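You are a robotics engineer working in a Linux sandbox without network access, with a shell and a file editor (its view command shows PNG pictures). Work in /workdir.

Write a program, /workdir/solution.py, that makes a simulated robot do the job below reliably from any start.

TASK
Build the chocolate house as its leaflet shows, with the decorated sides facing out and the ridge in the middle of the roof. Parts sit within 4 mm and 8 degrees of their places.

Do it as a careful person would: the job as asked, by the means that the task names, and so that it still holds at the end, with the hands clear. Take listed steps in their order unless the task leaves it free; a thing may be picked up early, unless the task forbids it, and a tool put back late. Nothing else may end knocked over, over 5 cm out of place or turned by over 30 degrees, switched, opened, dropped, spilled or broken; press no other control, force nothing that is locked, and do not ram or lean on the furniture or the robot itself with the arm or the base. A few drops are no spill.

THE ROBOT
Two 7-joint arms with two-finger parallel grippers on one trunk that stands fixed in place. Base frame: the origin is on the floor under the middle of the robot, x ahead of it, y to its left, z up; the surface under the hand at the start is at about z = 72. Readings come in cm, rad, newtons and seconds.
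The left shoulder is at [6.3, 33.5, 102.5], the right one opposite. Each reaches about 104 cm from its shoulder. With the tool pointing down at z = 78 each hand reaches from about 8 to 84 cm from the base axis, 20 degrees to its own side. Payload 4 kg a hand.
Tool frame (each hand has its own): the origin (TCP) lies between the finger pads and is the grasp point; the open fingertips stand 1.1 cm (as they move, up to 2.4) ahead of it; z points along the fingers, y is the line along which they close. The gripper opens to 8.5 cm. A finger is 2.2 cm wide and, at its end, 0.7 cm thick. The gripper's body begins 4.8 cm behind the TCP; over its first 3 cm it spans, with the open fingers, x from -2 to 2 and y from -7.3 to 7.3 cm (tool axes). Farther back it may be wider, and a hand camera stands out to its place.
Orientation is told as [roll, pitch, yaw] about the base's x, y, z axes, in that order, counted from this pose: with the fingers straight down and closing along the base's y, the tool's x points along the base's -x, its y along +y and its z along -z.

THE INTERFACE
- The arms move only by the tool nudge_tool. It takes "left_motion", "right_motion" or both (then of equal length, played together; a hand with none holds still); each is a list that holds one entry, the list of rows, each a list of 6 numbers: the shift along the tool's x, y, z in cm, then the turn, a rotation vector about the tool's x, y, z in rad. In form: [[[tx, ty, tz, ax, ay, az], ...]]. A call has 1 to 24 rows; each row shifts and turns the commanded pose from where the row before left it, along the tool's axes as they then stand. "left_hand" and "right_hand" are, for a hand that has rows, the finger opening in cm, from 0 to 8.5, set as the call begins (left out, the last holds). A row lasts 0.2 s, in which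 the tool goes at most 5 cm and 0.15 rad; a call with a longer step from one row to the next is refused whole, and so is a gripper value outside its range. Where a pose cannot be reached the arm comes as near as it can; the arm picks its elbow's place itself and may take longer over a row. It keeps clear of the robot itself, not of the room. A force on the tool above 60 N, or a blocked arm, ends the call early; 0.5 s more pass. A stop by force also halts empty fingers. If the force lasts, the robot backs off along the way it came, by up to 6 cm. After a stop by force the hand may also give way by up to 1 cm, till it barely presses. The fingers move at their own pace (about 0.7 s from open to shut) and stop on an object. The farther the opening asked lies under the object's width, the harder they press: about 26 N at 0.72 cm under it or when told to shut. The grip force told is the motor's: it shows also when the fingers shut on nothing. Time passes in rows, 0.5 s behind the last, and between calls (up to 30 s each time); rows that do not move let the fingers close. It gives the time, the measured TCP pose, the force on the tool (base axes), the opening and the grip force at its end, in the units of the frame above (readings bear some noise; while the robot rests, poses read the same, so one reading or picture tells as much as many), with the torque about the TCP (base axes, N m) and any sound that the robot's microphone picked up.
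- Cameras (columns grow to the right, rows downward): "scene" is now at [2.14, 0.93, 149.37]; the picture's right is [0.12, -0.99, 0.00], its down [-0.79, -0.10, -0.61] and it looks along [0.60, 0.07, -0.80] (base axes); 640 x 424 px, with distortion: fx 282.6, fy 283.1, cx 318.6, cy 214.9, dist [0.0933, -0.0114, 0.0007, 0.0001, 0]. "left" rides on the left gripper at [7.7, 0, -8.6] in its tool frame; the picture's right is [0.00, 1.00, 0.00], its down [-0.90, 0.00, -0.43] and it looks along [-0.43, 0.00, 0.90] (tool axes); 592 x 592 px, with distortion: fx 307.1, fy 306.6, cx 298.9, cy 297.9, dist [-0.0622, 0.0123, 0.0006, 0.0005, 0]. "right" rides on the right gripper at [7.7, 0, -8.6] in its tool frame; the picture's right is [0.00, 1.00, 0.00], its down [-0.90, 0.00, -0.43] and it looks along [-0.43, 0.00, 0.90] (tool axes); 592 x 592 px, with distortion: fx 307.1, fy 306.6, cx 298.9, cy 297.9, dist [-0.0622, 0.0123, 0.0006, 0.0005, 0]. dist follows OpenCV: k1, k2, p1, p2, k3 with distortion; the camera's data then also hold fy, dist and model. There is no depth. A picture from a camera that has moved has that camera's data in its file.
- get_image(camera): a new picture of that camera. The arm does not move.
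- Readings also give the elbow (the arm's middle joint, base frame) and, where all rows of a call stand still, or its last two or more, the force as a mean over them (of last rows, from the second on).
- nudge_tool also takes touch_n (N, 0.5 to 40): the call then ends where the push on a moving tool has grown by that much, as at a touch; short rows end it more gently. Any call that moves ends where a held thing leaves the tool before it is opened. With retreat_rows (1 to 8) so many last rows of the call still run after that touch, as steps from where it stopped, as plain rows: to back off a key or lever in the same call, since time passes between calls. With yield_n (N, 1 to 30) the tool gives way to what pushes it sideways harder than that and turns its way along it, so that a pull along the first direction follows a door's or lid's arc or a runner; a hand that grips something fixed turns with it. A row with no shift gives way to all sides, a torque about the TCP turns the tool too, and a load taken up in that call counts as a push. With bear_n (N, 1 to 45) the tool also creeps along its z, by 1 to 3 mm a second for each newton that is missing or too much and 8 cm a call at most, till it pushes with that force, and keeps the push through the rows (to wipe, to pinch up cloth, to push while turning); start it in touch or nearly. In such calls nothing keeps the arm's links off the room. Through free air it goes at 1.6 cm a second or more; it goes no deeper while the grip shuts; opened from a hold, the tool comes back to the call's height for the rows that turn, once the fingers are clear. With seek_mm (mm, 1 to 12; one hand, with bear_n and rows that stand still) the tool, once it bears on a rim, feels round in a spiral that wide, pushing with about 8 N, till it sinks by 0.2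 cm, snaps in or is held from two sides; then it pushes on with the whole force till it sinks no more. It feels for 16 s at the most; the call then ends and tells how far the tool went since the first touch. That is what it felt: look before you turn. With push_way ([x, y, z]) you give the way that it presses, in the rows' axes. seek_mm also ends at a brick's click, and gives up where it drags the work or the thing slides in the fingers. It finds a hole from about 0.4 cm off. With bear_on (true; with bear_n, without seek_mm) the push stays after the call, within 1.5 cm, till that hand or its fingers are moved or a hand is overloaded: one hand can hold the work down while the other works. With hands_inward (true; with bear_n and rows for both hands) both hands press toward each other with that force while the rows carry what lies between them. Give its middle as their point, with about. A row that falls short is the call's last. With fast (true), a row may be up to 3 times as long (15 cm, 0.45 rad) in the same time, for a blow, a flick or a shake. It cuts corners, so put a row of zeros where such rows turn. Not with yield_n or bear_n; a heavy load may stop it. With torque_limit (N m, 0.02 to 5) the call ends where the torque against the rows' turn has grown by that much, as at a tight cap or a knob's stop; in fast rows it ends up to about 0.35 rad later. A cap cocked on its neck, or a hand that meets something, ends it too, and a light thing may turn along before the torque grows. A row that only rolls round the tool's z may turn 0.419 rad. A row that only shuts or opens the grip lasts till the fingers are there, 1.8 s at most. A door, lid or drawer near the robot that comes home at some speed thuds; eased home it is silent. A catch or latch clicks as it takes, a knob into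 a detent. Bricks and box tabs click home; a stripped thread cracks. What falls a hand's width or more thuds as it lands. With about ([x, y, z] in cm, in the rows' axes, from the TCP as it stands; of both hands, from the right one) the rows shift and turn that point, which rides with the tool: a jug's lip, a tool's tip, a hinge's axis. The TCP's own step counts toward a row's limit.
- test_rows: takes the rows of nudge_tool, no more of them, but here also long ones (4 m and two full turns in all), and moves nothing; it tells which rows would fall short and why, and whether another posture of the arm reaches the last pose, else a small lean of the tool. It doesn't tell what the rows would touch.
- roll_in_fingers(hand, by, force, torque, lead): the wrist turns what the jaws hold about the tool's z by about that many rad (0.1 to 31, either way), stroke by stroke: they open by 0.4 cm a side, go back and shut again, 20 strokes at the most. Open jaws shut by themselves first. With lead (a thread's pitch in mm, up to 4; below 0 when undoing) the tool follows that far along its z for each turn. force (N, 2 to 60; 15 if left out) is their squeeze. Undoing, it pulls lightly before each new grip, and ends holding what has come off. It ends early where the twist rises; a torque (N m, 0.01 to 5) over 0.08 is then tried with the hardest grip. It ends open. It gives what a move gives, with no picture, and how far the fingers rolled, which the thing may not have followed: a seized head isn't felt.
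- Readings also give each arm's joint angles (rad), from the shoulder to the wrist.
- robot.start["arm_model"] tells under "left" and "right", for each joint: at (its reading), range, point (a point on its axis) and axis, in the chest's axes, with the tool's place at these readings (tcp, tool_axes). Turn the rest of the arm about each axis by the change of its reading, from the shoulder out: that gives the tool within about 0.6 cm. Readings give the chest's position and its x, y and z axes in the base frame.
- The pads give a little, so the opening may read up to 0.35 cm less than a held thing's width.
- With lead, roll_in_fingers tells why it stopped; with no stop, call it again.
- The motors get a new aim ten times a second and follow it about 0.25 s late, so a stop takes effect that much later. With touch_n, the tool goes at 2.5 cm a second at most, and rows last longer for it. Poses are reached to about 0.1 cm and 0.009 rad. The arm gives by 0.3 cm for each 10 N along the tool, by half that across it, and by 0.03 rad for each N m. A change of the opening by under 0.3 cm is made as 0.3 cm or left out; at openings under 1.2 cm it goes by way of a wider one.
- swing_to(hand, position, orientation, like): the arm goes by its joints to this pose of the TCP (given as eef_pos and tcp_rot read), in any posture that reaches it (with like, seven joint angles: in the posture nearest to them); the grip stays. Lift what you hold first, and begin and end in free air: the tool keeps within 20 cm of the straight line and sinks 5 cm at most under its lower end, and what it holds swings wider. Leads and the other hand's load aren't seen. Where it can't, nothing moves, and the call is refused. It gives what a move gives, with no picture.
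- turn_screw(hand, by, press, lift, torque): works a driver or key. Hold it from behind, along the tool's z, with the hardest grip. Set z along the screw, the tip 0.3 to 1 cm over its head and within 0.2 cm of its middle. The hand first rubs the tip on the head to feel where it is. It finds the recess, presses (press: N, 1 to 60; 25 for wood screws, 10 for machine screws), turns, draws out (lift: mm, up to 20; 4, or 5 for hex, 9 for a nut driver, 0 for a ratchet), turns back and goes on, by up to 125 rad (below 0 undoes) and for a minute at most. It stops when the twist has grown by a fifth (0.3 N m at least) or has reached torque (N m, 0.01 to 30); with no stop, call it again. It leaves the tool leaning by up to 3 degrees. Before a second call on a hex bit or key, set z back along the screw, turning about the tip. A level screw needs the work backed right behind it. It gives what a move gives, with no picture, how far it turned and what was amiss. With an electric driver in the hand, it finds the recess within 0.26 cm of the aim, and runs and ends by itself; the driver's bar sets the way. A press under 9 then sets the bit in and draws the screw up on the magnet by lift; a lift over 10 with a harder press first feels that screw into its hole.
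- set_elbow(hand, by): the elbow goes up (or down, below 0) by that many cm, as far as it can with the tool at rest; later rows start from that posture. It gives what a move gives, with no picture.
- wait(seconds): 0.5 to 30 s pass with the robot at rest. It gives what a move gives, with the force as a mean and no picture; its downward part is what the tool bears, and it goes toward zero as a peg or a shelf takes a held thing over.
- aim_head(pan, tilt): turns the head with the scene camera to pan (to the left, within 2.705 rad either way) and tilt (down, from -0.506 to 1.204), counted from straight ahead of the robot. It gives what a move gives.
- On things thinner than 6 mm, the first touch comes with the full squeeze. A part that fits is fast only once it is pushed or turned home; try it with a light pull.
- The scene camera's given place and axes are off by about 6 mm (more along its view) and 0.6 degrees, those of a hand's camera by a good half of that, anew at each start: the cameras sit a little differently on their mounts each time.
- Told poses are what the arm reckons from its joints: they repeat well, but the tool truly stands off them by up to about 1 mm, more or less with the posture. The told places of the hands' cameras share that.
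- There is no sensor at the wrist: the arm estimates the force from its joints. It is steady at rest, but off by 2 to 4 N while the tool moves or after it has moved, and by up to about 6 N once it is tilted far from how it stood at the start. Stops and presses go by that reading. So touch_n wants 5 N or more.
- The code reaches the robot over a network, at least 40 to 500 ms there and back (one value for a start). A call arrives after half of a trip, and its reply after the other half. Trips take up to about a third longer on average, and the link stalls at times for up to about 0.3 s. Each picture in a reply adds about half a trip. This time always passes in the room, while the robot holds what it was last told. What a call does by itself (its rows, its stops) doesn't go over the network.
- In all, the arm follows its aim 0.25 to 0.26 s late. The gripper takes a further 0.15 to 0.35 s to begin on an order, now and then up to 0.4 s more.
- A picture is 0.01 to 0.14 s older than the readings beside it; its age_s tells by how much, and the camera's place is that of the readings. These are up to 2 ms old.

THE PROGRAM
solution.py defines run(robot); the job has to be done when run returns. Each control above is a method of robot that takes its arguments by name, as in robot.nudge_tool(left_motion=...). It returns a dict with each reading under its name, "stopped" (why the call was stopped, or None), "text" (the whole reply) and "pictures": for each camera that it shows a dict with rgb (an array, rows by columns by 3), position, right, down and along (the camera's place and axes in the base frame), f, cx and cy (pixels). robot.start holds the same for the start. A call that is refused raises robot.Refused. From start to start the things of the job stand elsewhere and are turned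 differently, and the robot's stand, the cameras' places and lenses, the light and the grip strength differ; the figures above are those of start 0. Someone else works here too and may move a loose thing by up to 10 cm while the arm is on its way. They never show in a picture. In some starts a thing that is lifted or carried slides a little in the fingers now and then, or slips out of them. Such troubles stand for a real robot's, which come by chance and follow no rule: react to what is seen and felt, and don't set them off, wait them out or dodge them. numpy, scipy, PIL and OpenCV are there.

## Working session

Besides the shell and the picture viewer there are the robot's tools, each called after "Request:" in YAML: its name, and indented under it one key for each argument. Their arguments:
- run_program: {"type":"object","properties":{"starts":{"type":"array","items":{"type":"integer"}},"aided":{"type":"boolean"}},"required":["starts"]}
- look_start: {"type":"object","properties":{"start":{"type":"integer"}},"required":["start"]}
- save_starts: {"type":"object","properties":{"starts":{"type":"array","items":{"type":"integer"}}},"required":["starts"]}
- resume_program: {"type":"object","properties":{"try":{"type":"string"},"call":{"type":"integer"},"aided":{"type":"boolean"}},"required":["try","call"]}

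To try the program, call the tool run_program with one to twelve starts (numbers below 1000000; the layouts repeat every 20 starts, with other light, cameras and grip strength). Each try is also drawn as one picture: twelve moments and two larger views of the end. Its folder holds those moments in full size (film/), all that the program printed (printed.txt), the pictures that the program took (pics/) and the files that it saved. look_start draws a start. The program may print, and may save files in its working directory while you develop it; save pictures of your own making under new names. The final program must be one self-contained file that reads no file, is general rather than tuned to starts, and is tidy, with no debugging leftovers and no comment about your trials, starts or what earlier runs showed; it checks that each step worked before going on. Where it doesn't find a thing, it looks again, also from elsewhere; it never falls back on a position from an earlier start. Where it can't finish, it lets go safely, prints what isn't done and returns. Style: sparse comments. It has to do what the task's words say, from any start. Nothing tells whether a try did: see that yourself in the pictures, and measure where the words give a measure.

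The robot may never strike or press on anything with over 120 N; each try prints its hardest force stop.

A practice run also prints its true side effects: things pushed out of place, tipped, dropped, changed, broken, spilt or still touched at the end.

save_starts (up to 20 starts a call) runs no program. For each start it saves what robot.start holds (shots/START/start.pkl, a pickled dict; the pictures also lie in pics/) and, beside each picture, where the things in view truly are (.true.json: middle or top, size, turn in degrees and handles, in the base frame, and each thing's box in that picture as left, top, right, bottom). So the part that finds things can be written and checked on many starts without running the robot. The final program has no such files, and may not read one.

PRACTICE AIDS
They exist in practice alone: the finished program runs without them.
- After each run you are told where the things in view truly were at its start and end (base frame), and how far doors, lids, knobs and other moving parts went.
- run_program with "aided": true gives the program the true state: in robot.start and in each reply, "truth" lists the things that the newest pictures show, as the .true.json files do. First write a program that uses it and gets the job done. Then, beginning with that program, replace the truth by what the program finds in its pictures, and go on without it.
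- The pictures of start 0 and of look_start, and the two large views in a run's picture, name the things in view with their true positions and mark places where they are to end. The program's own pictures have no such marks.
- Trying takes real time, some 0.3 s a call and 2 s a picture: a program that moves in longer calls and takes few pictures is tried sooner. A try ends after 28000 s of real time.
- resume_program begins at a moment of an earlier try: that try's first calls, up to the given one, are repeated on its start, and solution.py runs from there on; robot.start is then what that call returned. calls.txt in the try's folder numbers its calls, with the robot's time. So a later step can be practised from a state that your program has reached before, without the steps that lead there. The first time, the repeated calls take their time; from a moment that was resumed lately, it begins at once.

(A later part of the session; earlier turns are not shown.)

View /workdir/v/scenes0.png

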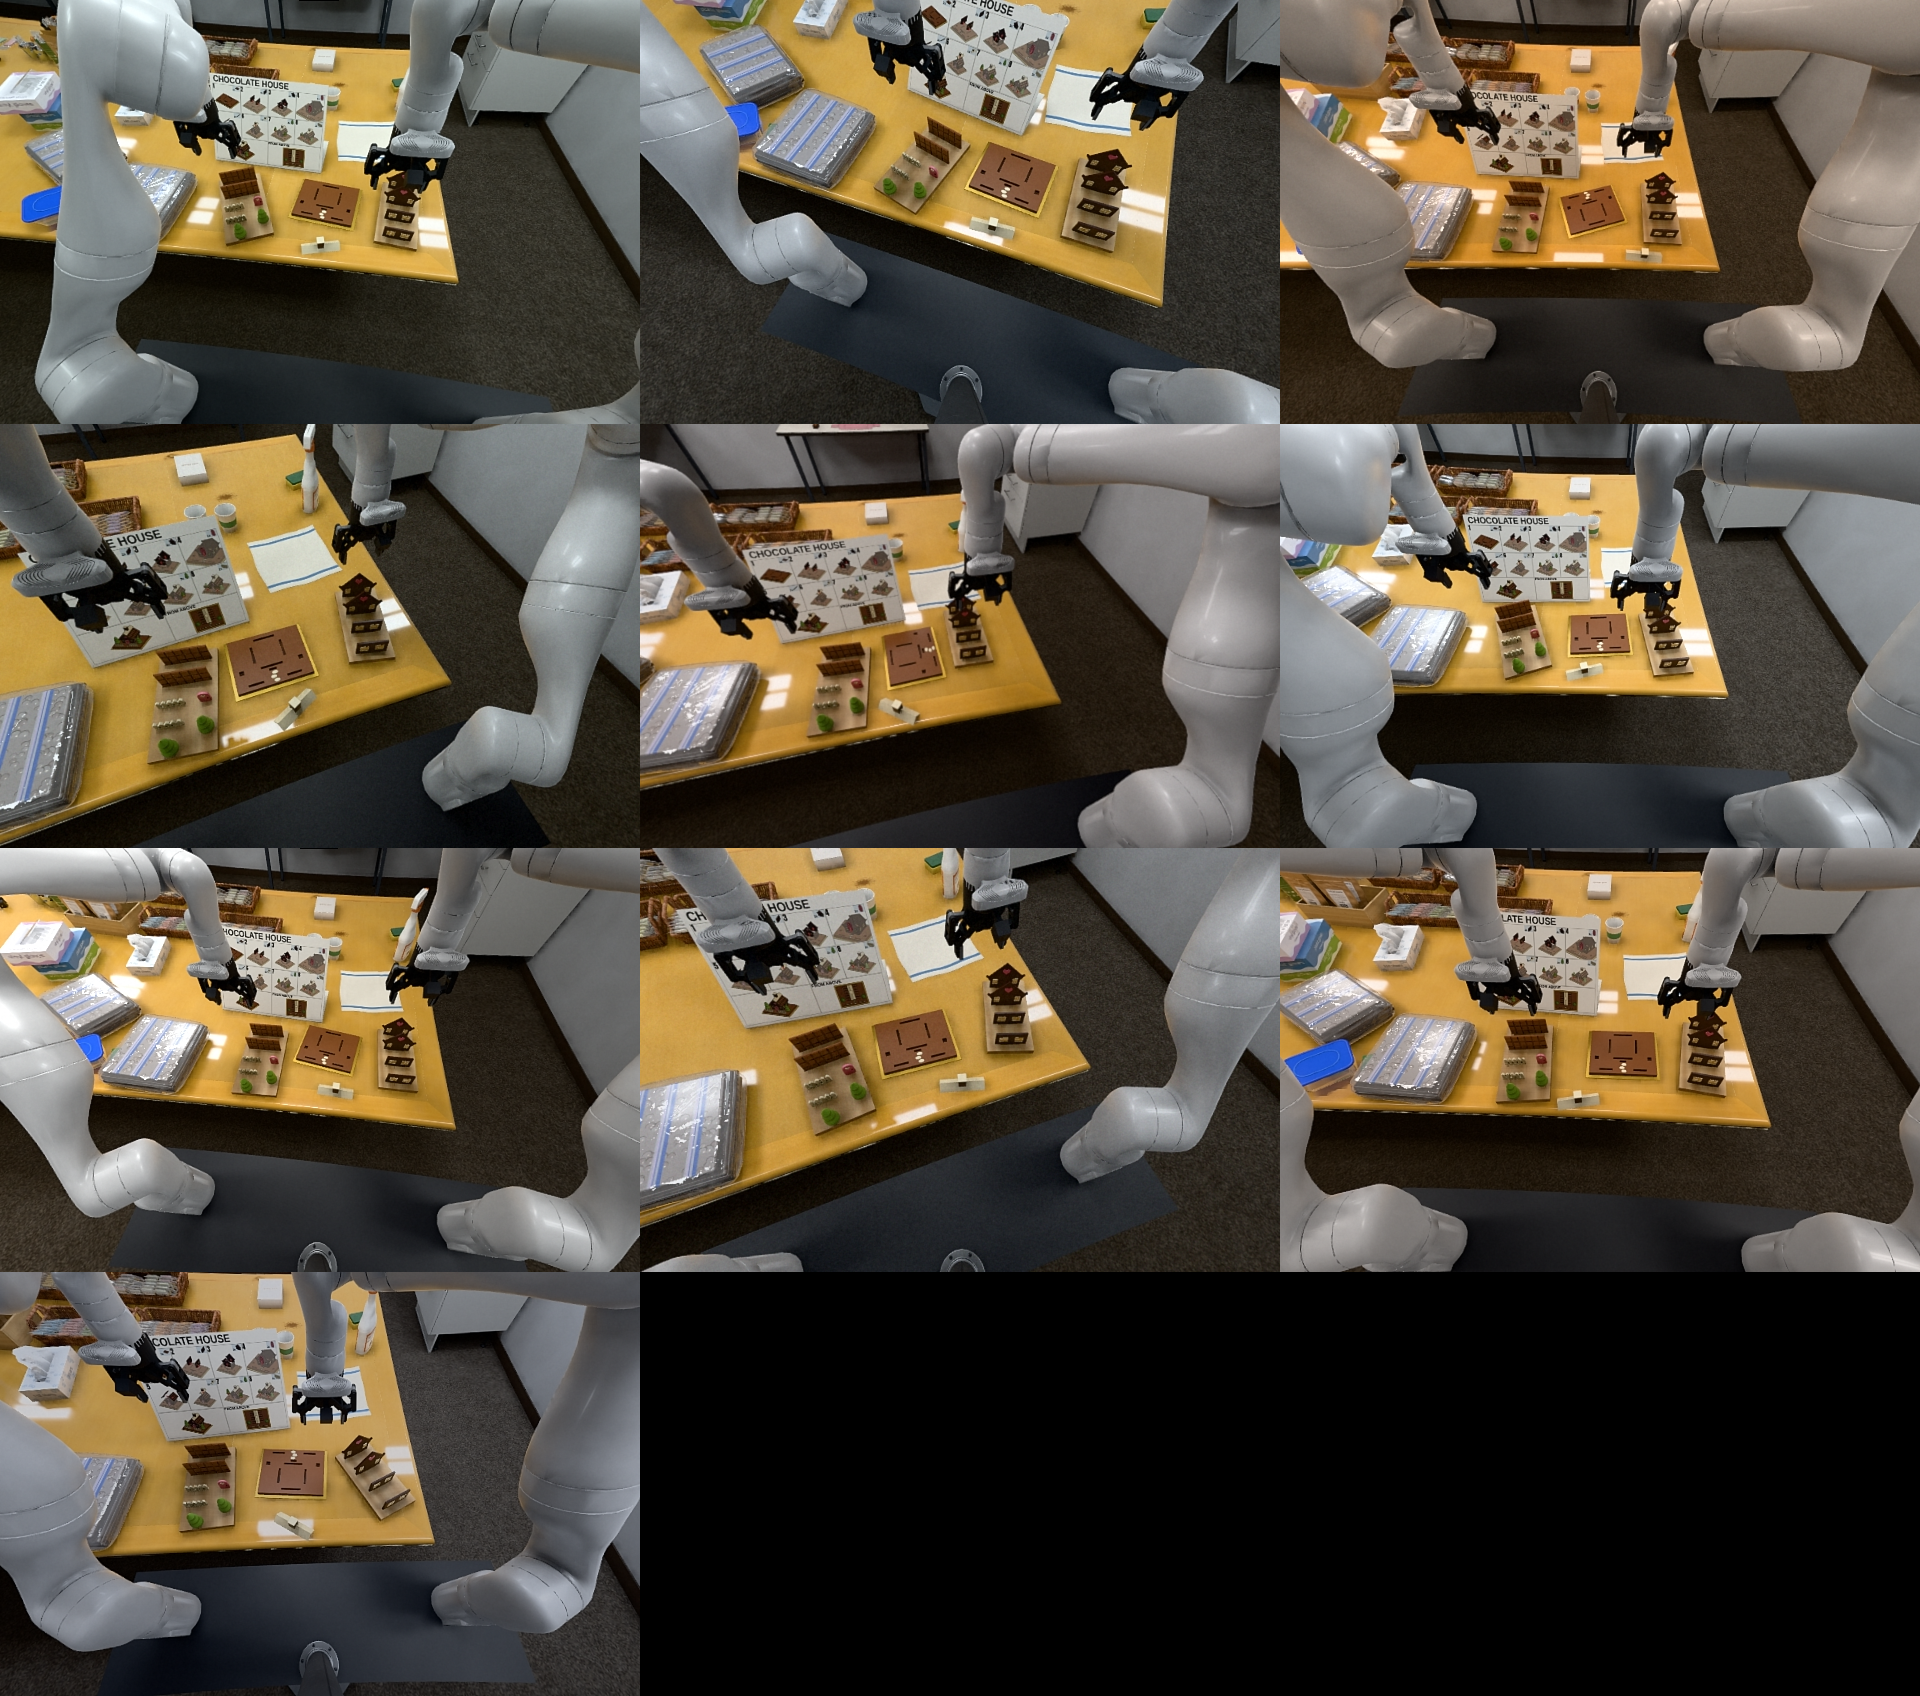

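View /workdir/v/scenes1.png

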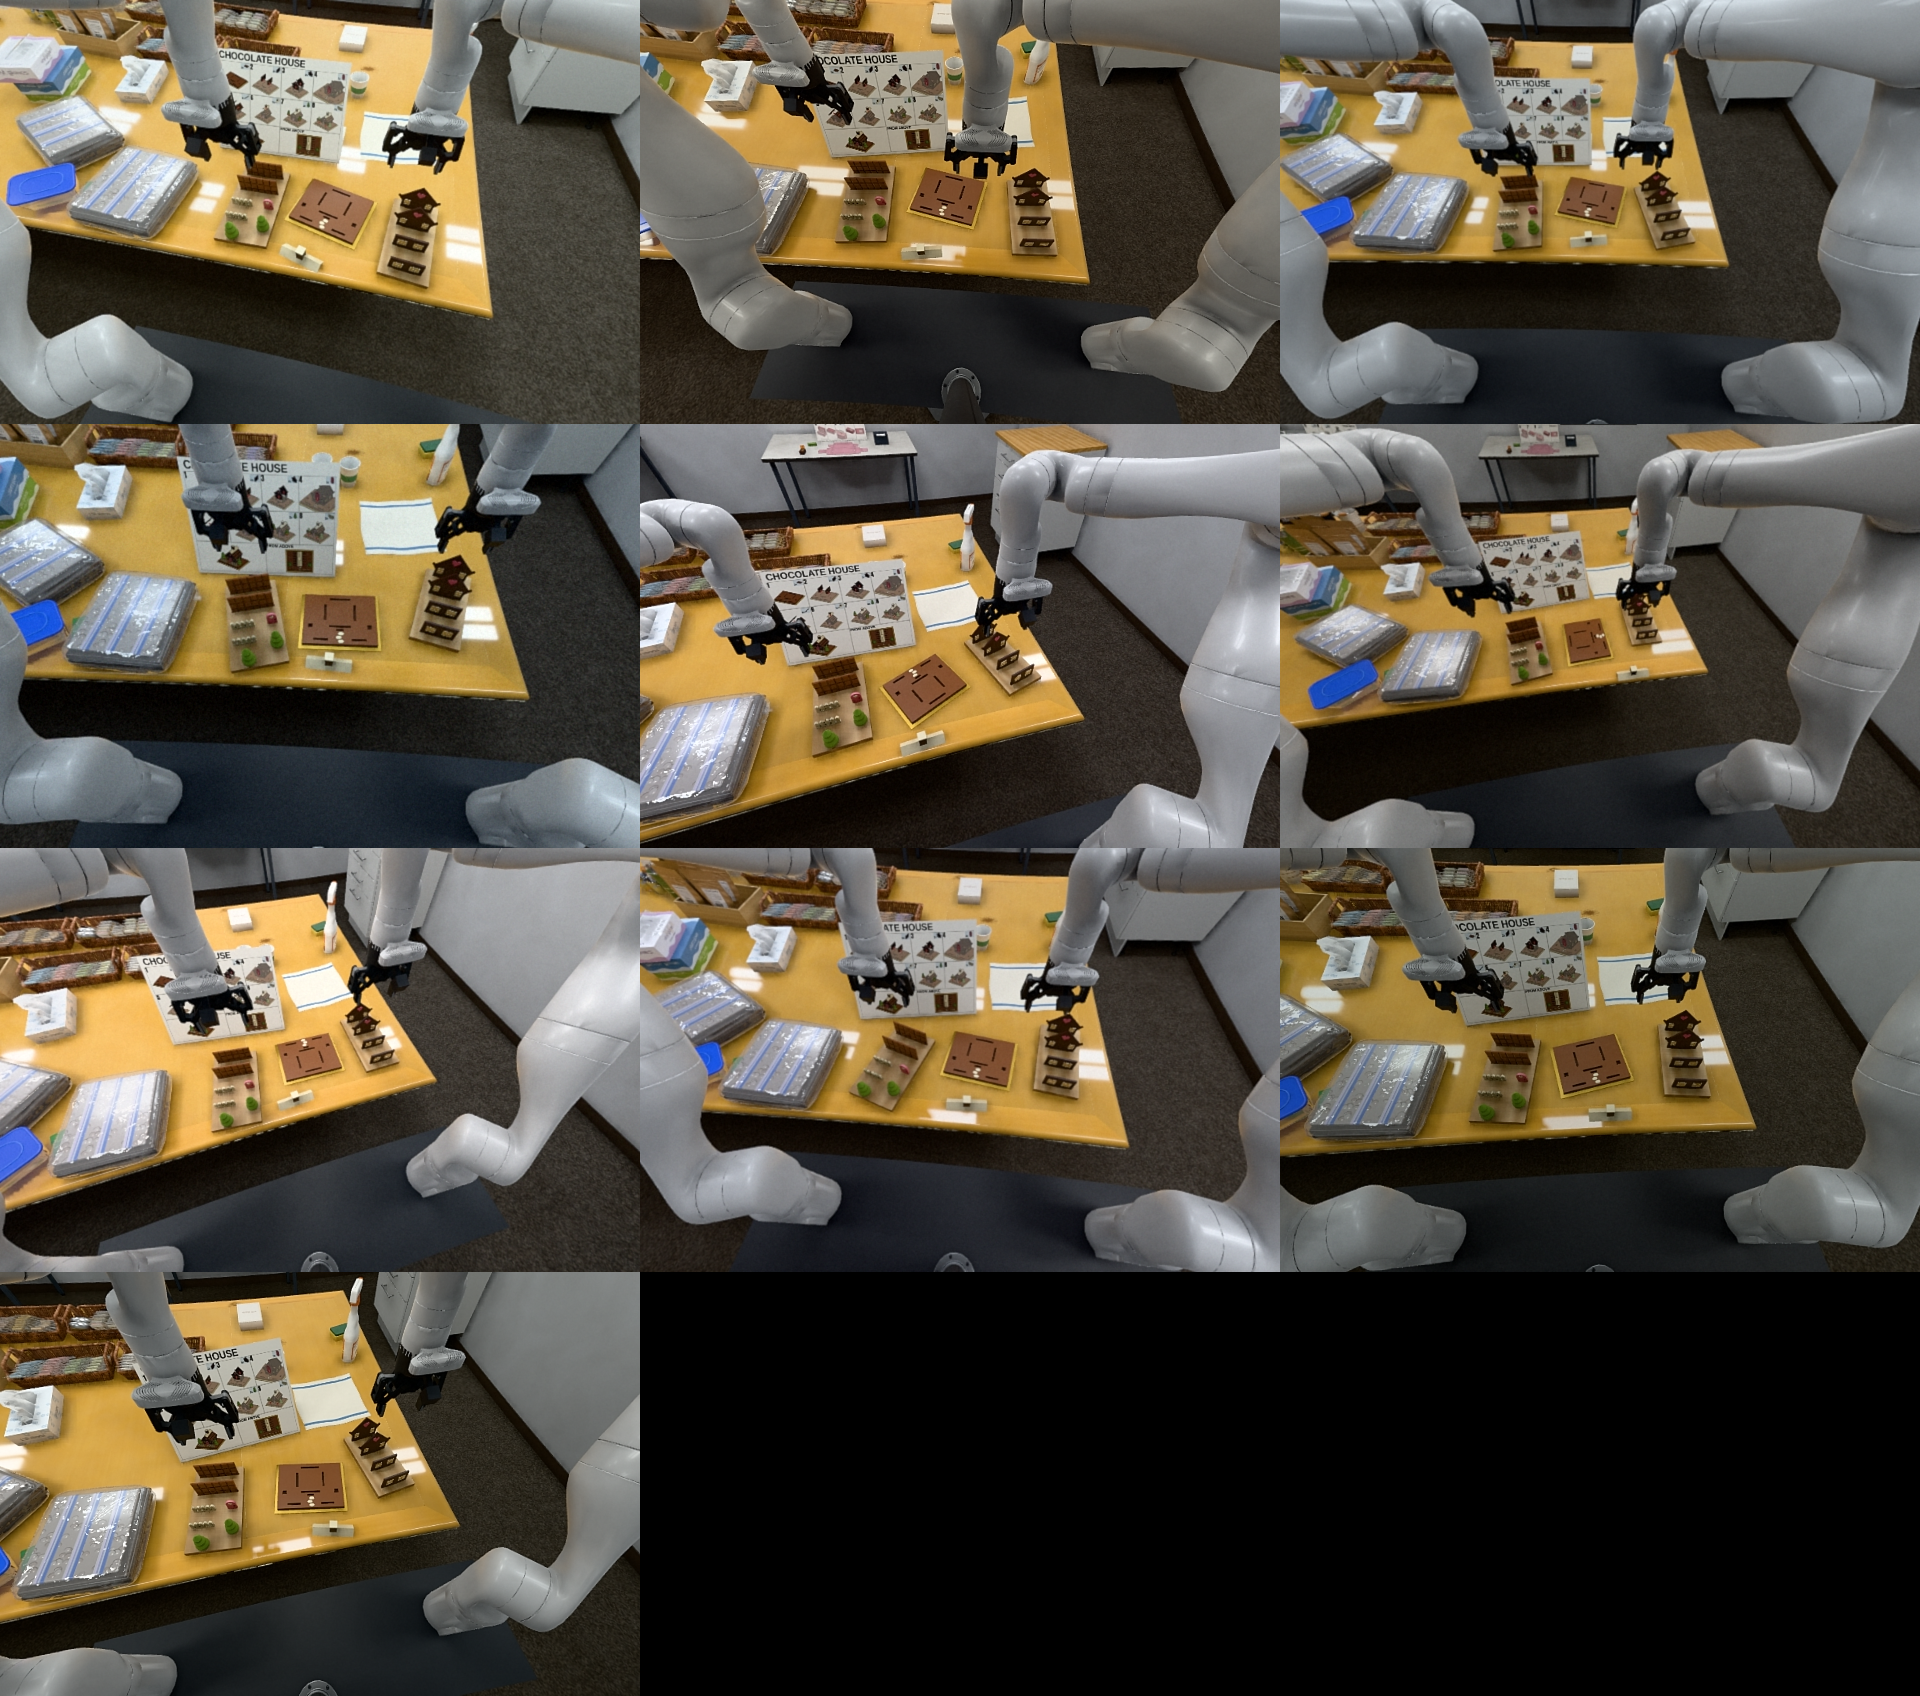

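```bash
cd /workdir; python3 -c "
import json,pickle,numpy as np
for i in range(20):
    th={}
    for c in ['scene','left','right']:
        for t in json.load(open(f'shots/{i}/pics/000_{c}.true.json'))['things']:
            th[(t['name'],tuple(t['centre']))]=t
    o=''
    for n in ['chocolate house base','wall holder','roof holder','chocolate ridge','chocolate house leaflet']:
        for t in th.values():
            if t['name']==n: o+=' %s(%5.1f %5.1f %4d)'%(n.split()[-1][:4] if 'holder' not in n else n[:4],*t['centre'][:2],t['yaw'])
    print('%2d'%i,o, set(t['name'] for t in th.values() if 'choc' not in t['name'] and 'holder' not in t['name']))
    H={t['name']:t for t in th.values()}
    o=''
    for t in th.values():
        n=t['name']
        if n in('chocolate gable','chocolate wall'): h=H['wall holder']
        elif n in('chocolate door','chocolate tree','chocolate fence','chocolate roof slab'): h=H['roof holder']
        else: continue
        a=np.radians(h['yaw']);d=np.array(t['centre'][:2])-h['centre'][:2]
        o+=' %s(%.1f %.1f %d)'%(n[10],d[0]*np.cos(a)+d[1]*np.sin(a),-d[0]*np.sin(a)+d[1]*np.cos(a),t['yaw']-h['yaw'])
    print('     ',o)
"
```

```text
 0  base( 65.6   6.2  -98) wall( 63.4 -18.2  -97) roof( 60.4  34.1  -67) ridg( 47.8   6.3   14) leaf( 90.8  30.4  -93) set()
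       g(0.0 10.6 0) g(-0.0 3.5 0) w(0.0 -3.5 0) w(0.1 -10.5 0) d(4.8 -1.4 0) t(5.2 -8.5 0) t(-2.5 -12.2 0) f(-3.2 -1.4 0) f(-3.1 -6.6 0) r(0.0 11.3 0) r(-0.0 4.8 0)
 1  base( 49.7   3.3  -96) wall( 48.8 -20.2  -90) roof( 44.7  29.1 -104) ridg( 32.5   4.2    4) leaf( 77.9  23.7  -99) set()
       g(0.0 10.5 0) g(0.0 3.5 0) w(-0.1 -3.5 0) w(-0.1 -10.5 0) d(4.8 -1.5 0) t(5.1 -8.6 0) t(-2.6 -12.2 0) f(-3.2 -1.4 0) f(-3.2 -6.6 0) r(0.1 11.3 0) r(0.1 4.8 0)
 2  base( 49.0   3.7  108) wall( 48.2 -21.9  -92) roof( 45.2  28.9  -92) ridg( 30.8 -14.6  176) leaf( 74.3  30.3  -92) set()
       g(-0.1 10.5 0) g(-0.0 3.5 0) w(0.0 -3.5 0) w(0.1 -10.5 0) d(4.9 -1.4 0) t(5.2 -8.5 0) t(-2.5 -12.3 0) f(-3.2 -1.4 0) f(-3.2 -6.6 0) r(-0.1 11.2 0) r(-0.1 4.7 0)
 3  base( 48.9  -4.9  -90) wall( 51.7 -34.3 -102) roof( 43.9  17.4  -99) ridg( 32.8  -7.6 -151) leaf( 72.3  19.1  -87) set()
       g(-0.1 10.5 0) g(-0.0 3.5 0) w(-0.1 -3.5 0) w(-0.0 -10.5 0) d(4.8 -1.4 0) t(5.2 -8.5 0) t(-2.4 -12.2 0) f(-3.2 -1.4 0) f(-3.2 -6.7 0) r(-0.2 11.2 0) r(-0.0 4.8 0)
 4  base( 61.6   3.1    4) wall( 66.8 -16.7  -90) roof( 53.4  24.5  -92) ridg( 42.5   8.5  -36) leaf( 86.4  25.7  -85) set()
       g(0.0 10.5 0) g(0.0 3.5 0) w(-0.1 -3.5 0) w(-0.1 -10.5 0) d(4.9 -1.4 0) t(5.3 -8.5 0) t(-2.4 -12.2 0) f(-3.2 -1.4 0) f(-3.2 -6.6 0) r(-0.1 11.2 0) r(-0.1 4.7 0)
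 5  base( 58.9   0.9  -87) wall( 55.8 -21.8  -83) roof( 56.0  28.1  -70) ridg( 43.7   5.5   15) {'wide stock bag'}
       g(0.1 10.5 0) g(0.0 3.4 0) w(0.1 -3.5 0) w(0.0 -10.6 0) d(4.8 -1.4 0) t(5.2 -8.5 0) t(-2.5 -12.2 0) f(-3.3 -1.4 0) f(-3.2 -6.6 0) r(-0.0 11.3 0) r(-0.1 4.8 0)
 6  base( 57.4   2.6 -100) wall( 55.4 -22.3  -90) roof( 49.3  26.1  -89) ridg( 39.8  -1.2  176) leaf( 81.1  26.8  -93) set()
       g(0.0 10.5 0) g(0.0 3.5 0) w(-0.1 -3.5 0) w(-0.1 -10.5 0) d(4.8 -1.4 0) t(5.2 -8.5 0) t(-2.5 -12.2 0) f(-3.2 -1.4 0) f(-3.2 -6.6 0) r(-0.1 11.3 0) r(-0.0 4.8 0)
 7  base( 50.7  -5.8  -93) wall( 50.2 -34.2 -109) roof( 47.0  18.1  -84) ridg( 33.4 -14.0  -16) leaf( 78.5  16.8  -96) set()
       g(-0.1 10.5 0) g(-0.0 3.5 0) w(0.0 -3.5 0) w(0.1 -10.5 0) d(4.9 -1.4 0) t(5.2 -8.5 0) t(-2.5 -12.1 0) f(-3.2 -1.4 0) f(-3.2 -6.5 0) r(0.1 11.3 0) r(0.1 4.8 0)
 8  base( 58.3  -4.3  -90) wall( 57.9 -29.0  -99) roof( 53.6  25.4  -84) ridg( 40.9   8.3 -168) leaf( 84.9  25.4  -93) set()
       g(-0.0 10.5 0) g(-0.1 3.5 0) w(0.0 -3.4 0) w(0.1 -10.4 0) d(4.9 -1.4 0) t(5.2 -8.5 0) t(-2.5 -12.2 0) f(-3.2 -1.4 0) f(-3.2 -6.6 0) r(0.1 11.3 0) r(-0.0 4.7 0)
 9  base( 46.1   6.9   86) wall( 43.0 -19.2  -62) roof( 41.6  32.5  -85) ridg( 27.8   6.4  -31) leaf( 71.8  30.0  -83) set()
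       g(-0.0 10.6 0) g(-0.0 3.5 0) w(-0.0 -3.5 0) w(-0.0 -10.5 0) d(4.8 -1.4 0) t(5.3 -8.5 0) t(-2.5 -12.2 0) f(-3.2 -1.4 0) f(-3.2 -6.6 0) r(-0.1 11.3 0) r(0.0 4.7 0)
10  base( 58.9   9.2 -105) wall( 53.5 -13.9  -96) roof( 56.0  32.4  -89) ridg( 41.6  14.5  -16) set()
       g(0.0 10.5 0) g(-0.1 3.5 0) w(-0.0 -3.5 0) w(-0.1 -10.6 0) d(4.9 -1.4 0) t(5.3 -8.5 0) t(-2.4 -12.3 0) f(-3.1 -1.4 0) f(-3.1 -6.6 0) r(-0.0 11.2 0) r(-0.0 4.7 0)
11  base( 46.9   7.8 -102) wall( 41.3 -18.7  -87) roof( 42.8  33.5  -85) ridg( 27.0  13.9 -172) leaf( 72.7  31.2  -81) set()
       g(0.1 10.5 0) g(0.1 3.5 0) w(0.0 -3.5 0) w(-0.1 -10.5 0) d(4.8 -1.4 0) t(5.2 -8.5 0) t(-2.6 -12.1 0) f(-3.2 -1.3 0) f(-3.3 -6.5 0) r(0.1 11.2 0) r(0.0 4.8 0)
12  base( 60.2   3.8 -103) wall( 54.8 -20.8  -77) roof( 53.9  28.5  -83) ridg( 43.7   4.3    7) leaf( 87.1  26.1  -88) set()
       g(-0.0 10.6 0) g(-0.0 3.5 0) w(0.0 -3.5 0) w(0.0 -10.5 0) d(4.8 -1.4 0) t(5.3 -8.5 0) t(-2.4 -12.3 0) f(-3.2 -1.4 0) f(-3.1 -6.7 0) r(-0.0 11.2 0) r(-0.0 4.7 0)
13  base( 51.5  -3.1  -89) wall( 57.3 -31.9 -107) roof( 49.4  20.7  -76) ridg( 38.0  -0.4  176) leaf( 77.1  19.8  -89) set()
       g(-0.1 10.4 0) g(-0.0 3.4 0) w(0.0 -3.5 0) w(0.1 -10.5 0) d(4.8 -1.4 0) t(5.3 -8.5 0) t(-2.4 -12.3 0) f(-3.2 -1.5 0) f(-3.1 -6.6 0) r(-0.1 11.3 0) r(-0.1 4.8 0)
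14  base( 58.4  -5.9  115) roof( 58.6  19.2  -86) ridg( 40.5  -2.2    4) leaf( 87.2  14.9  -92) {'wide stock bag'}Traceback (most recent call last):
  File "<string>", line 17, in <module>
    if n in('chocolate gable','chocolate wall'): h=H['wall holder']
                                                   ~^^^^^^^^^^^^^^^
KeyError: 'wall holder'
```

```bash
cd /workdir; python3 -c "
import json,pickle,numpy as np
for i in range(14,20):
    th={}
    for c in ['scene','left','right']:
        for t in json.load(open(f'shots/{i}/pics/000_{c}.true.json'))['things']:
            th[(t['name'],tuple(t['centre']))]=t
    o=''
    for n in ['chocolate house base','wall holder','roof holder','chocolate ridge','chocolate house leaflet']:
        for t in th.values():
            if t['name']==n: o+=' %s(%5.1f %5.1f %4d)'%(n.split()[-1][:4] if 'holder' not in n else n[:4],*t['centre'][:2],t['yaw'])
    print('%2d'%i,o, set(t['name'] for t in th.values() if 'choc' not in t['name'] and 'holder' not in t['name']))
    if i==14: print([(t['name'],t['centre'],t['yaw']) for t in th.values() if 'gable' in t['name'] or 'wall' in t['name']])
"
cat > solution.py <<'EOF'
import numpy as np, pickle
from scipy.spatial.transform import Rotation as Rot
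R0=np.diag([-1.,1.,-1.])
def rmat(rpy): return Rot.from_euler('xyz',rpy).as_matrix()@R0
class Arm:
    def __init__(s,robot,h):
        s.r=robot;s.h=h;s.upd(robot.start)
    def upd(s,o):
        s.p=np.array(o[s.h+'_eef_pos']);s.R=rmat(o[s.h+'_tcp_rot'])
    def go(s,p,R,grip=None,**kw):
        p=np.array(p,float)
        rv=Rot.from_matrix(s.R.T@R).as_rotvec()
        n=int(max(1,np.ceil(np.linalg.norm(p-s.p)/4),np.ceil(np.linalg.norm(rv)/0.14)))
        rows=[];Rc=s.R
        for i in range(n):
            rows.append(list(Rc.T@(p-s.p)/n)+list(rv/n));Rc=Rc@Rot.from_rotvec(rv/n).as_matrix()
        for k in range(0,n,24):
            a={s.h+'_motion':[rows[k:k+24]]}
            if grip is not None:a[s.h+'_hand']=grip
            o=s.r.nudge_tool(**a,**kw)
        s.upd(o);print(s.h,np.round(p,2),s.p,o['stopped'],list(o['pictures']))
        return o
def run(robot):
    print([m for m in dir(robot) if not m.startswith('_')])
    L=Arm(robot,'left');R=Arm(robot,'right')
    def snap(c,n):
        o=robot.get_image(camera=c);pickle.dump(o,open(n+'.pkl','wb'));return o
    o=L.go([66,30,104],rmat([0,-0.55,0]));print(o['text'])
    o=snap('left','leaf0');print(o['text'])
    L.go([72,40,102],rmat([0,-0.55,0]));snap('left','leaf1')
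    L.go([72,20,102],rmat([0,-0.55,0]));snap('left','leaf2')
    L.go([70,38,95],rmat([0,-0.5,0]));snap('left','leaf3')
    L.go([70,22,95],rmat([0,-0.5,0]));snap('left','leaf4')
    L.go([56,34,92],rmat([0,0,0]));snap('left','rh0')
    L.go([45,34,88],rmat([0,-0.3,0]));snap('left','rh1')
    R.go([68,6,88],rmat([0,0.3,0]));snap('right','base0')
    R.go([48,6,82],rmat([0,0.0,0]));snap('right','ridge0')
    R.go([60,-18,92],rmat([0,0,0]));snap('right','wh0')
    R.go([50,-18,88],rmat([0,-0.3,0]));snap('right','wh1')
EOF
```

```text
14  base( 58.4  -5.9  115) roof( 58.6  19.2  -86) ridg( 40.5  -2.2    4) leaf( 87.2  14.9  -92) {'wide stock bag'}
[('chocolate gable', [72.8, -29.7, 78.0], -73.0), ('chocolate gable', [66.1, -31.8, 78.0], -73.0), ('chocolate wall', [59.5, -33.9, 75.6], -73.0), ('chocolate wall', [52.8, -36.0, 75.6], -73.0)]
15  base( 62.5  -4.3    5) wall( 69.8 -29.2  -89) roof( 60.4  19.9  -80) ridg( 44.0 -20.3 -178) {'wide stock bag'}
16  base( 54.0 -13.7   89) wall( 54.5 -37.7  -88) roof( 48.5  13.3  -95) ridg( 38.4  -4.9    5) leaf( 81.6  11.9  -96) set()
17  base( 50.7  -2.8  -99) wall( 52.7 -27.8  -98) roof( 45.4  24.6 -109) ridg( 34.1   0.4    3) leaf( 76.4  21.9  -81) set()
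18  base( 48.8   0.1  -77) wall( 49.1 -28.4  -95) roof( 44.8  24.7  -95) ridg( 32.0  -4.8   -1) leaf( 77.8  21.5  -82) set()
19  base( 48.2  -8.2  -99) wall( 53.8 -32.3  -79) roof( 46.4  20.8  -95) ridg( 32.2 -12.0  -13) leaf( 78.6  13.4  -81) set()
```

Request:
run_program:
  starts: [0]
  aided: true

```text
start 0: the program ran to its end; ended at 24 s after 22 calls; force stops 0; side effects: none; picture: runs/002_start0/film.png
truly, at the start (base frame, cm): chocolate house base middle [65.6, 6.2, 72.8], turned -98.0 degrees; chocolate gable middle [73.9, -19.5, 78.0], turned -97.0 degrees; chocolate gable middle [66.9, -18.6, 78.0], turned -97.0 degrees; chocolate wall middle [59.9, -17.8, 75.6], turned -97.0 degrees; chocolate wall middle [53.0, -17.0, 75.6], turned -97.0 degrees; chocolate door middle [61.0, 29.1, 75.3], turned -67.0 degrees; chocolate tree middle [54.6, 26.0, 76.4], turned -67.0 degrees; chocolate tree middle [48.2, 31.6, 76.4], turned -67.0 degrees; chocolate fence middle [57.9, 36.5, 74.7], turned -67.0 degrees; chocolate fence middle [53.1, 34.4, 74.7], turned -67.0 degrees; chocolate roof slab middle [70.8, 38.5, 76.2], turned -67.0 degrees; chocolate roof slab middle [64.8, 36.0, 76.2], turned -67.0 degrees; chocolate ridge middle [47.8, 6.3, 74.2], turned 14.0 degrees; roof holder middle [60.4, 34.1, 72.8], turned -67.0 degrees; wall holder middle [63.4, -18.2, 72.8], turned -97.0 degrees; chocolate house leaflet middle [90.8, 30.4, 85.3], turned -93.0 degrees
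truly, at the end (base frame, cm): chocolate house base middle [65.6, 6.2, 72.8], turned -98.0 degrees; chocolate gable middle [73.9, -19.5, 78.0], turned -97.0 degrees; chocolate gable middle [66.9, -18.6, 78.0], turned -97.0 degrees; chocolate wall middle [59.9, -17.8, 75.6], turned -97.0 degrees; chocolate wall middle [53.0, -17.0, 75.6], turned -97.0 degrees; chocolate door middle [61.0, 29.1, 75.3], turned -67.0 degrees; chocolate tree middle [54.6, 26.0, 76.4], turned -67.0 degrees; chocolate tree middle [48.2, 31.6, 76.4], turned -67.0 degrees; chocolate fence middle [57.9, 36.5, 74.7], turned -67.0 degrees; chocolate fence middle [53.1, 34.4, 74.7], turned -67.0 degrees; chocolate roof slab middle [70.8, 38.5, 76.2], turned -67.0 degrees; chocolate roof slab middle [64.8, 36.0, 76.2], turned -67.0 degrees; chocolate ridge middle [47.8, 6.3, 74.2], turned 14.0 degrees; wall holder middle [63.4, -18.2, 72.8], turned -97.0 degrees; roof holder middle [60.4, 34.1, 72.8], turned -67.0 degrees; wide stock bag middle [57.0, 66.0, 76.0], turned 86.0 degrees
['Refused', 'start']
left [ 66.  30. 104.] [ 65.98  30.05 104.01] None []
time: 1.4
left_eef_pos: [65.98, 30.05, 104.01]
left_tcp_rot: [0.0, -0.545, 0.0]
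left_ft_force: [0.1, 1.1, 0.0]
left_ft_torque: [-0.24, -0.08, -0.02]
left_width: 8.52
left_grip_force: 0.0
left_joint angles: [0.737, 0.487, 1.025, 1.609, -0.689, 0.791, -2.648]
left_elbow: [21.5, 20.08, 139.39]
right_eef_pos: [44.76, -10.16, 105.67]
right_tcp_rot: [0.0, 0.001, 0.002]
right_ft_force: [0.0, -0.1, -0.1]
right_ft_torque: [0.01, -0.01, -0.02]
right_width: 8.52
right_grip_force: 0.0
right_joint angles: [0.284, 0.367, -0.361, 1.396, 0.127, 1.401, 2.498]
right_elbow: [20.51, -29.4, 141.8]
left joints allow a turn about the tool's z of: [6.283, -0.698]
chest position: [0.01, 0.0, 102.48]
chest axes: [[1.0, 0.0, 0.0], [0.0, 1.0, 0.0], [0.0, 0.0, 1.0]]
head pan, tilt: [0.12, 0.92]
taken
left [ 72.  40. 102.] [ 72.08  39.98 101.95] None []
left [ 72.  20. 102.] [ 71.97  19.88 101.94] None []
left [70. 38. 95.] [69.96 38.06 94.98] None []
left [70. 22. 95.] [70.02 22.16 95.09] None []
left [56. 34. 92.] [55.93 33.86 91.94] None []
left [45. 34. 88.] [45.08 34.01 88.09] None []
right [68.  6. 88.] [61.1   1.2  93.15] None []
right [48.  6. 82.] [47.99  5.91 82.12] None []
right [ 60. -18.  92.] [ 59.97 -17.87  91.88] None []
right [ 50. -18.  88.] [ 50.06 -18.08  87.93] None []
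```

```bash
cd /workdir; ls runs/002_start0 runs/002_start0/*/; cat runs/002_start0/calls.txt | cut -c1-200
```

```text
runs/002_start0:
base0.pkl
calls.txt
film
film.png
leaf0.pkl
leaf1.pkl
leaf2.pkl
leaf3.pkl
leaf4.pkl
pics
printed.txt
rh0.pkl
rh1.pkl
ridge0.pkl
solution.py
wh0.pkl
wh1.pkl

runs/002_start0/film/:
00_0s.png
01_0s.png
02_5s.png
03_5s.png
04_11s.png
05_11s.png
06_18s.png
07_18s.png
08_23s.png
09_23s.png
10_24s.png
11_24s.png

runs/002_start0/pics/:
000_left.json
000_left.png
000_right.json
000_right.png
000_scene.json
000_scene.png
002_left.json
002_left.png
004_left.json
004_left.png
006_left.json
006_left.png
009_left.json
009_left.png
011_left.json
011_left.png
014_left.json
014_left.png
016_left.json
016_left.png
018_right.json
018_right.png
021_right.json
021_right.png
023_right.json
023_right.png
026_right.json
026_right.png
1 1.4 s nudge_tool
2 1.6 s get_image
3 2.9 s nudge_tool
4 3.1 s get_image
5 4.9 s nudge_tool
6 5.1 s get_image
7 6.8 s nudge_tool
8 7.0 s get_image
9 8.7 s nudge_tool
10 8.9 s get_image
11 10.6 s nudge_tool
12 10.8 s get_image
13 12.2 s nudge_tool
14 12.4 s get_image
15 15.3 s nudge_tool
16 15.4 s get_image
17 17.9 s nudge_tool
18 18.0 s get_image
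19 21.1 s nudge_tool
20 21.3 s get_image
21 23.5 s nudge_tool
22 23.6 s get_image
```

View /workdir/runs/002_start0/film.png

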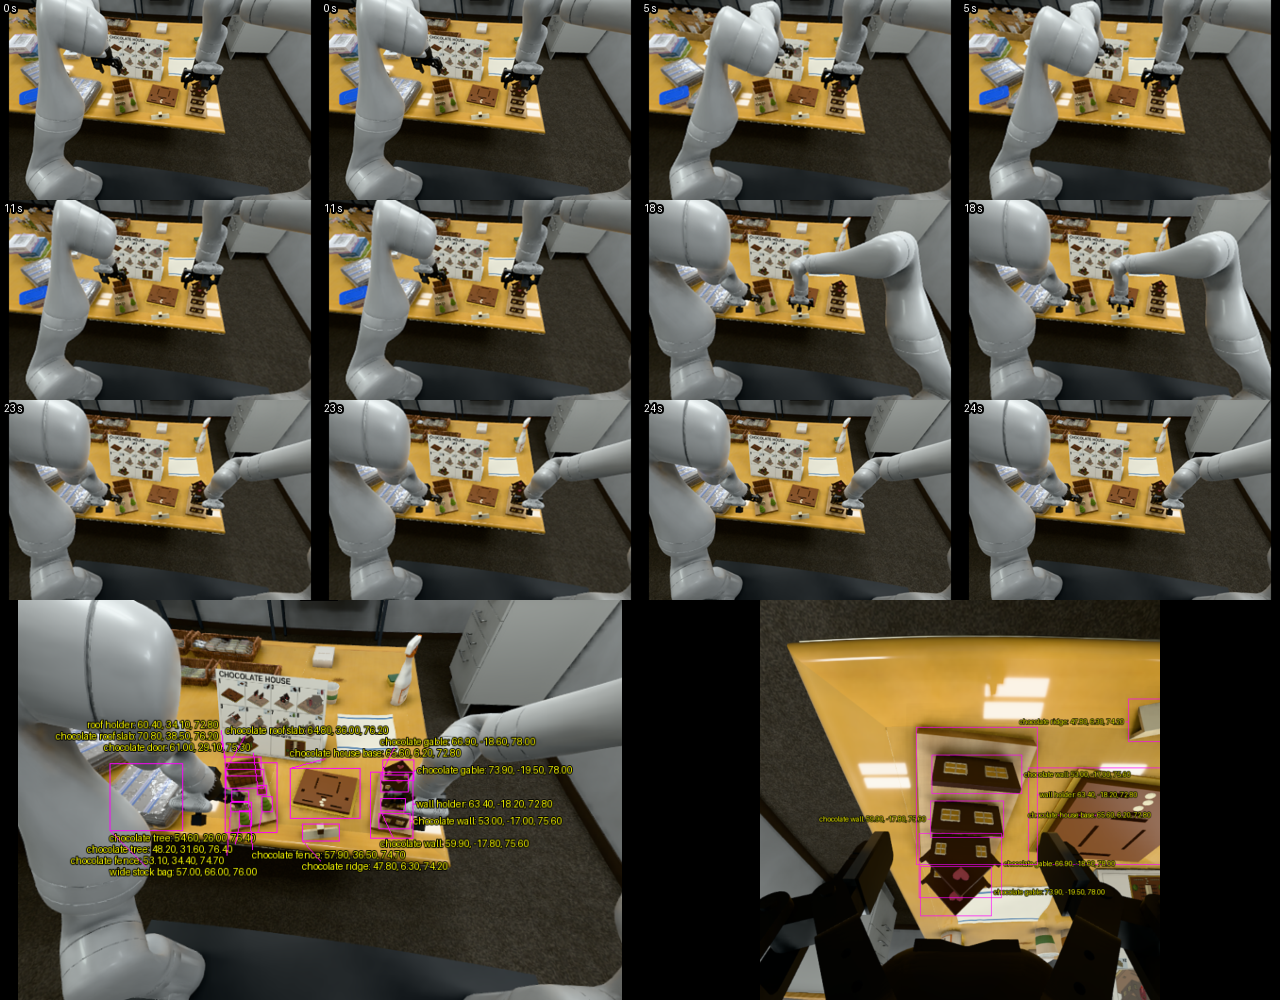

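```bash
cd /workdir; cat > cam.py <<'EOF'
import numpy as np, cv2, pickle, json
def load(p):
    o=pickle.load(open(p,'rb')); return list(o['pictures'].values())[0]
def loadpng(p):
    d=json.load(open(p[:-4]+'.json')); d['rgb']=cv2.imread(p)[:,:,::-1].copy(); return d
def proj(c,P):
    P=np.asarray(P,float)-np.array(c['position'])
    x=P@np.array(c['right']);y=P@np.array(c['down']);z=P@np.array(c['along'])
    x=x/z;y=y/z;k1,k2,p1,p2,k3=c['dist'];r=x*x+y*y;g=1+k1*r+k2*r*r+k3*r**3
    return np.stack([c['f']*(x*g+2*p1*x*y+p2*(r+2*x*x))+c['cx'],c['fy']*(y*g+p1*(r+2*y*y)+2*p2*x*y)+c['cy']],-1)
def rect(c,o,u,v,ur,vr,res):
    U,V=np.meshgrid(np.arange(ur[0],ur[1],1/res),np.arange(vr[1],vr[0],-1/res))
    P=np.array(o)+U[...,None]*np.array(u)+V[...,None]*np.array(v)
    q=proj(c,P).astype(np.float32)
    return cv2.remap(c['rgb'],q[...,0],q[...,1],cv2.INTER_CUBIC)
def save(n,im): cv2.imwrite(n,np.ascontiguousarray(im[:,:,::-1]))
EOF
python3 -c "
from cam import *
ims=[cv2.resize(load(f'runs/002_start0/leaf{i}.pkl')['rgb'][::-1,::-1],None,fx=1.5,fy=1.5,interpolation=cv2.INTER_CUBIC) for i in range(1,5)]
save('v/a.png',np.vstack([np.hstack(ims[:2]),np.hstack(ims[2:])]))
"
```

```text
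(no output)
```

View /workdir/v/a.png

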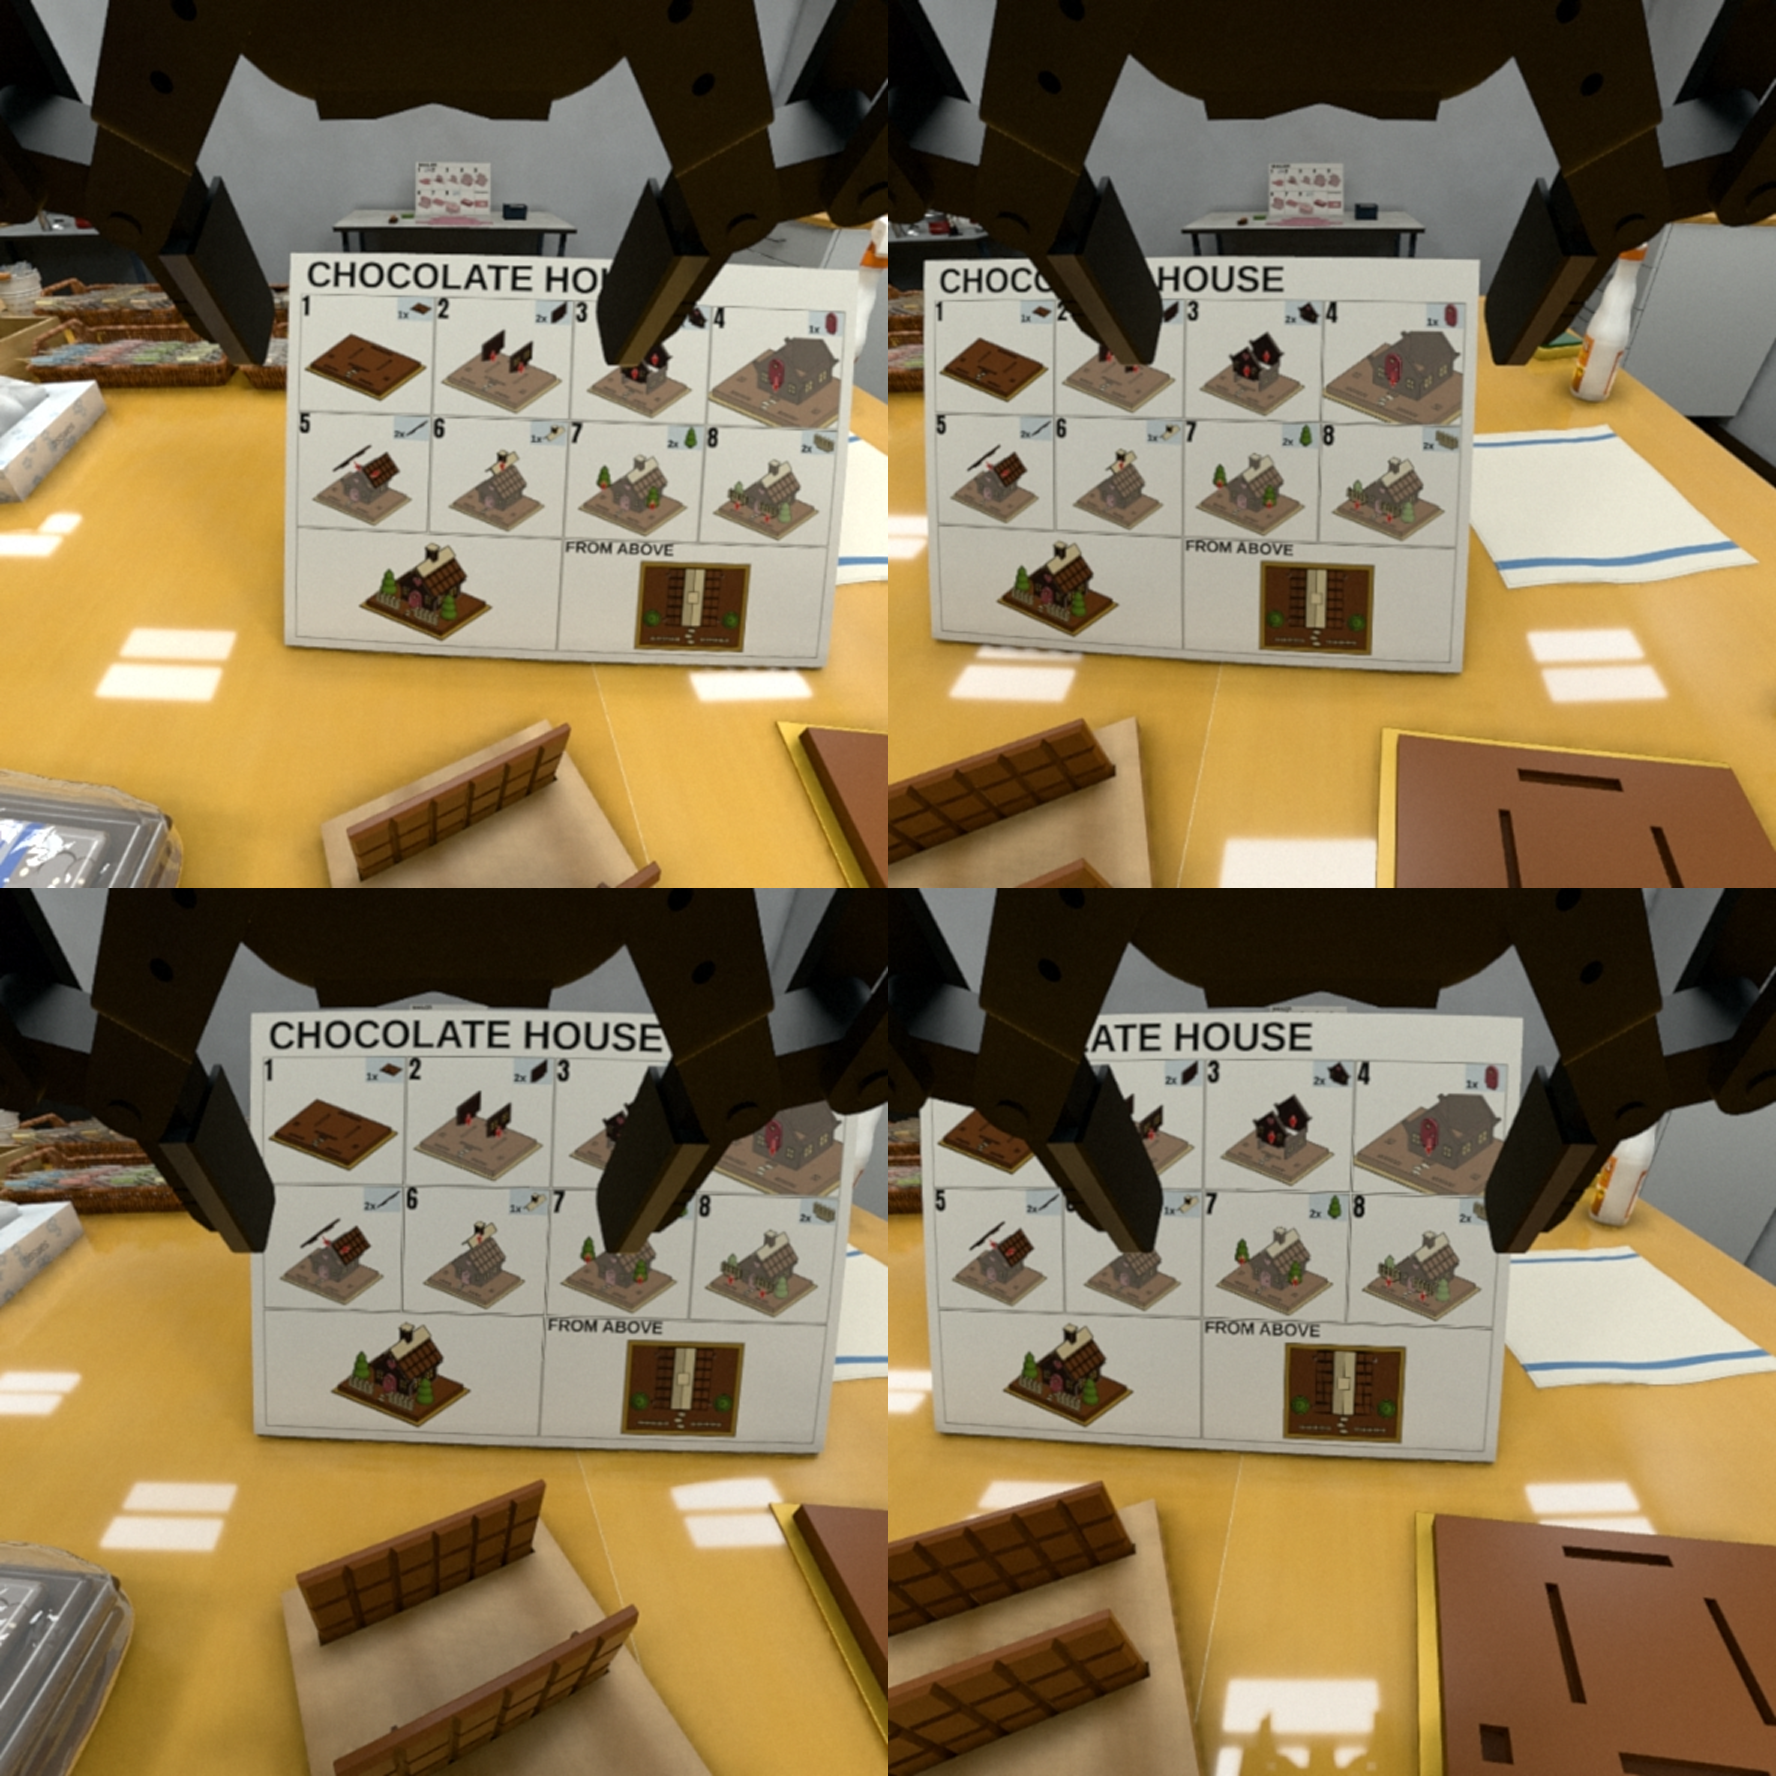

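```bash
cd /workdir; python3 -c "
from cam import *
g=lambda im:((im/255.)**0.7*255).astype(np.uint8)
ims=[cv2.resize(g(load(f'runs/002_start0/{i}.pkl')['rgb'][:440][::-1,::-1]),None,fx=1.5,fy=1.5,interpolation=cv2.INTER_CUBIC) for i in ['rh0','rh1','base0','ridge0','wh0','wh1']]
save('v/a.png',np.vstack([np.hstack(ims[:2]),np.hstack(ims[2:4]),np.hstack(ims[4:])]))
"
```

```text
(no output)
```

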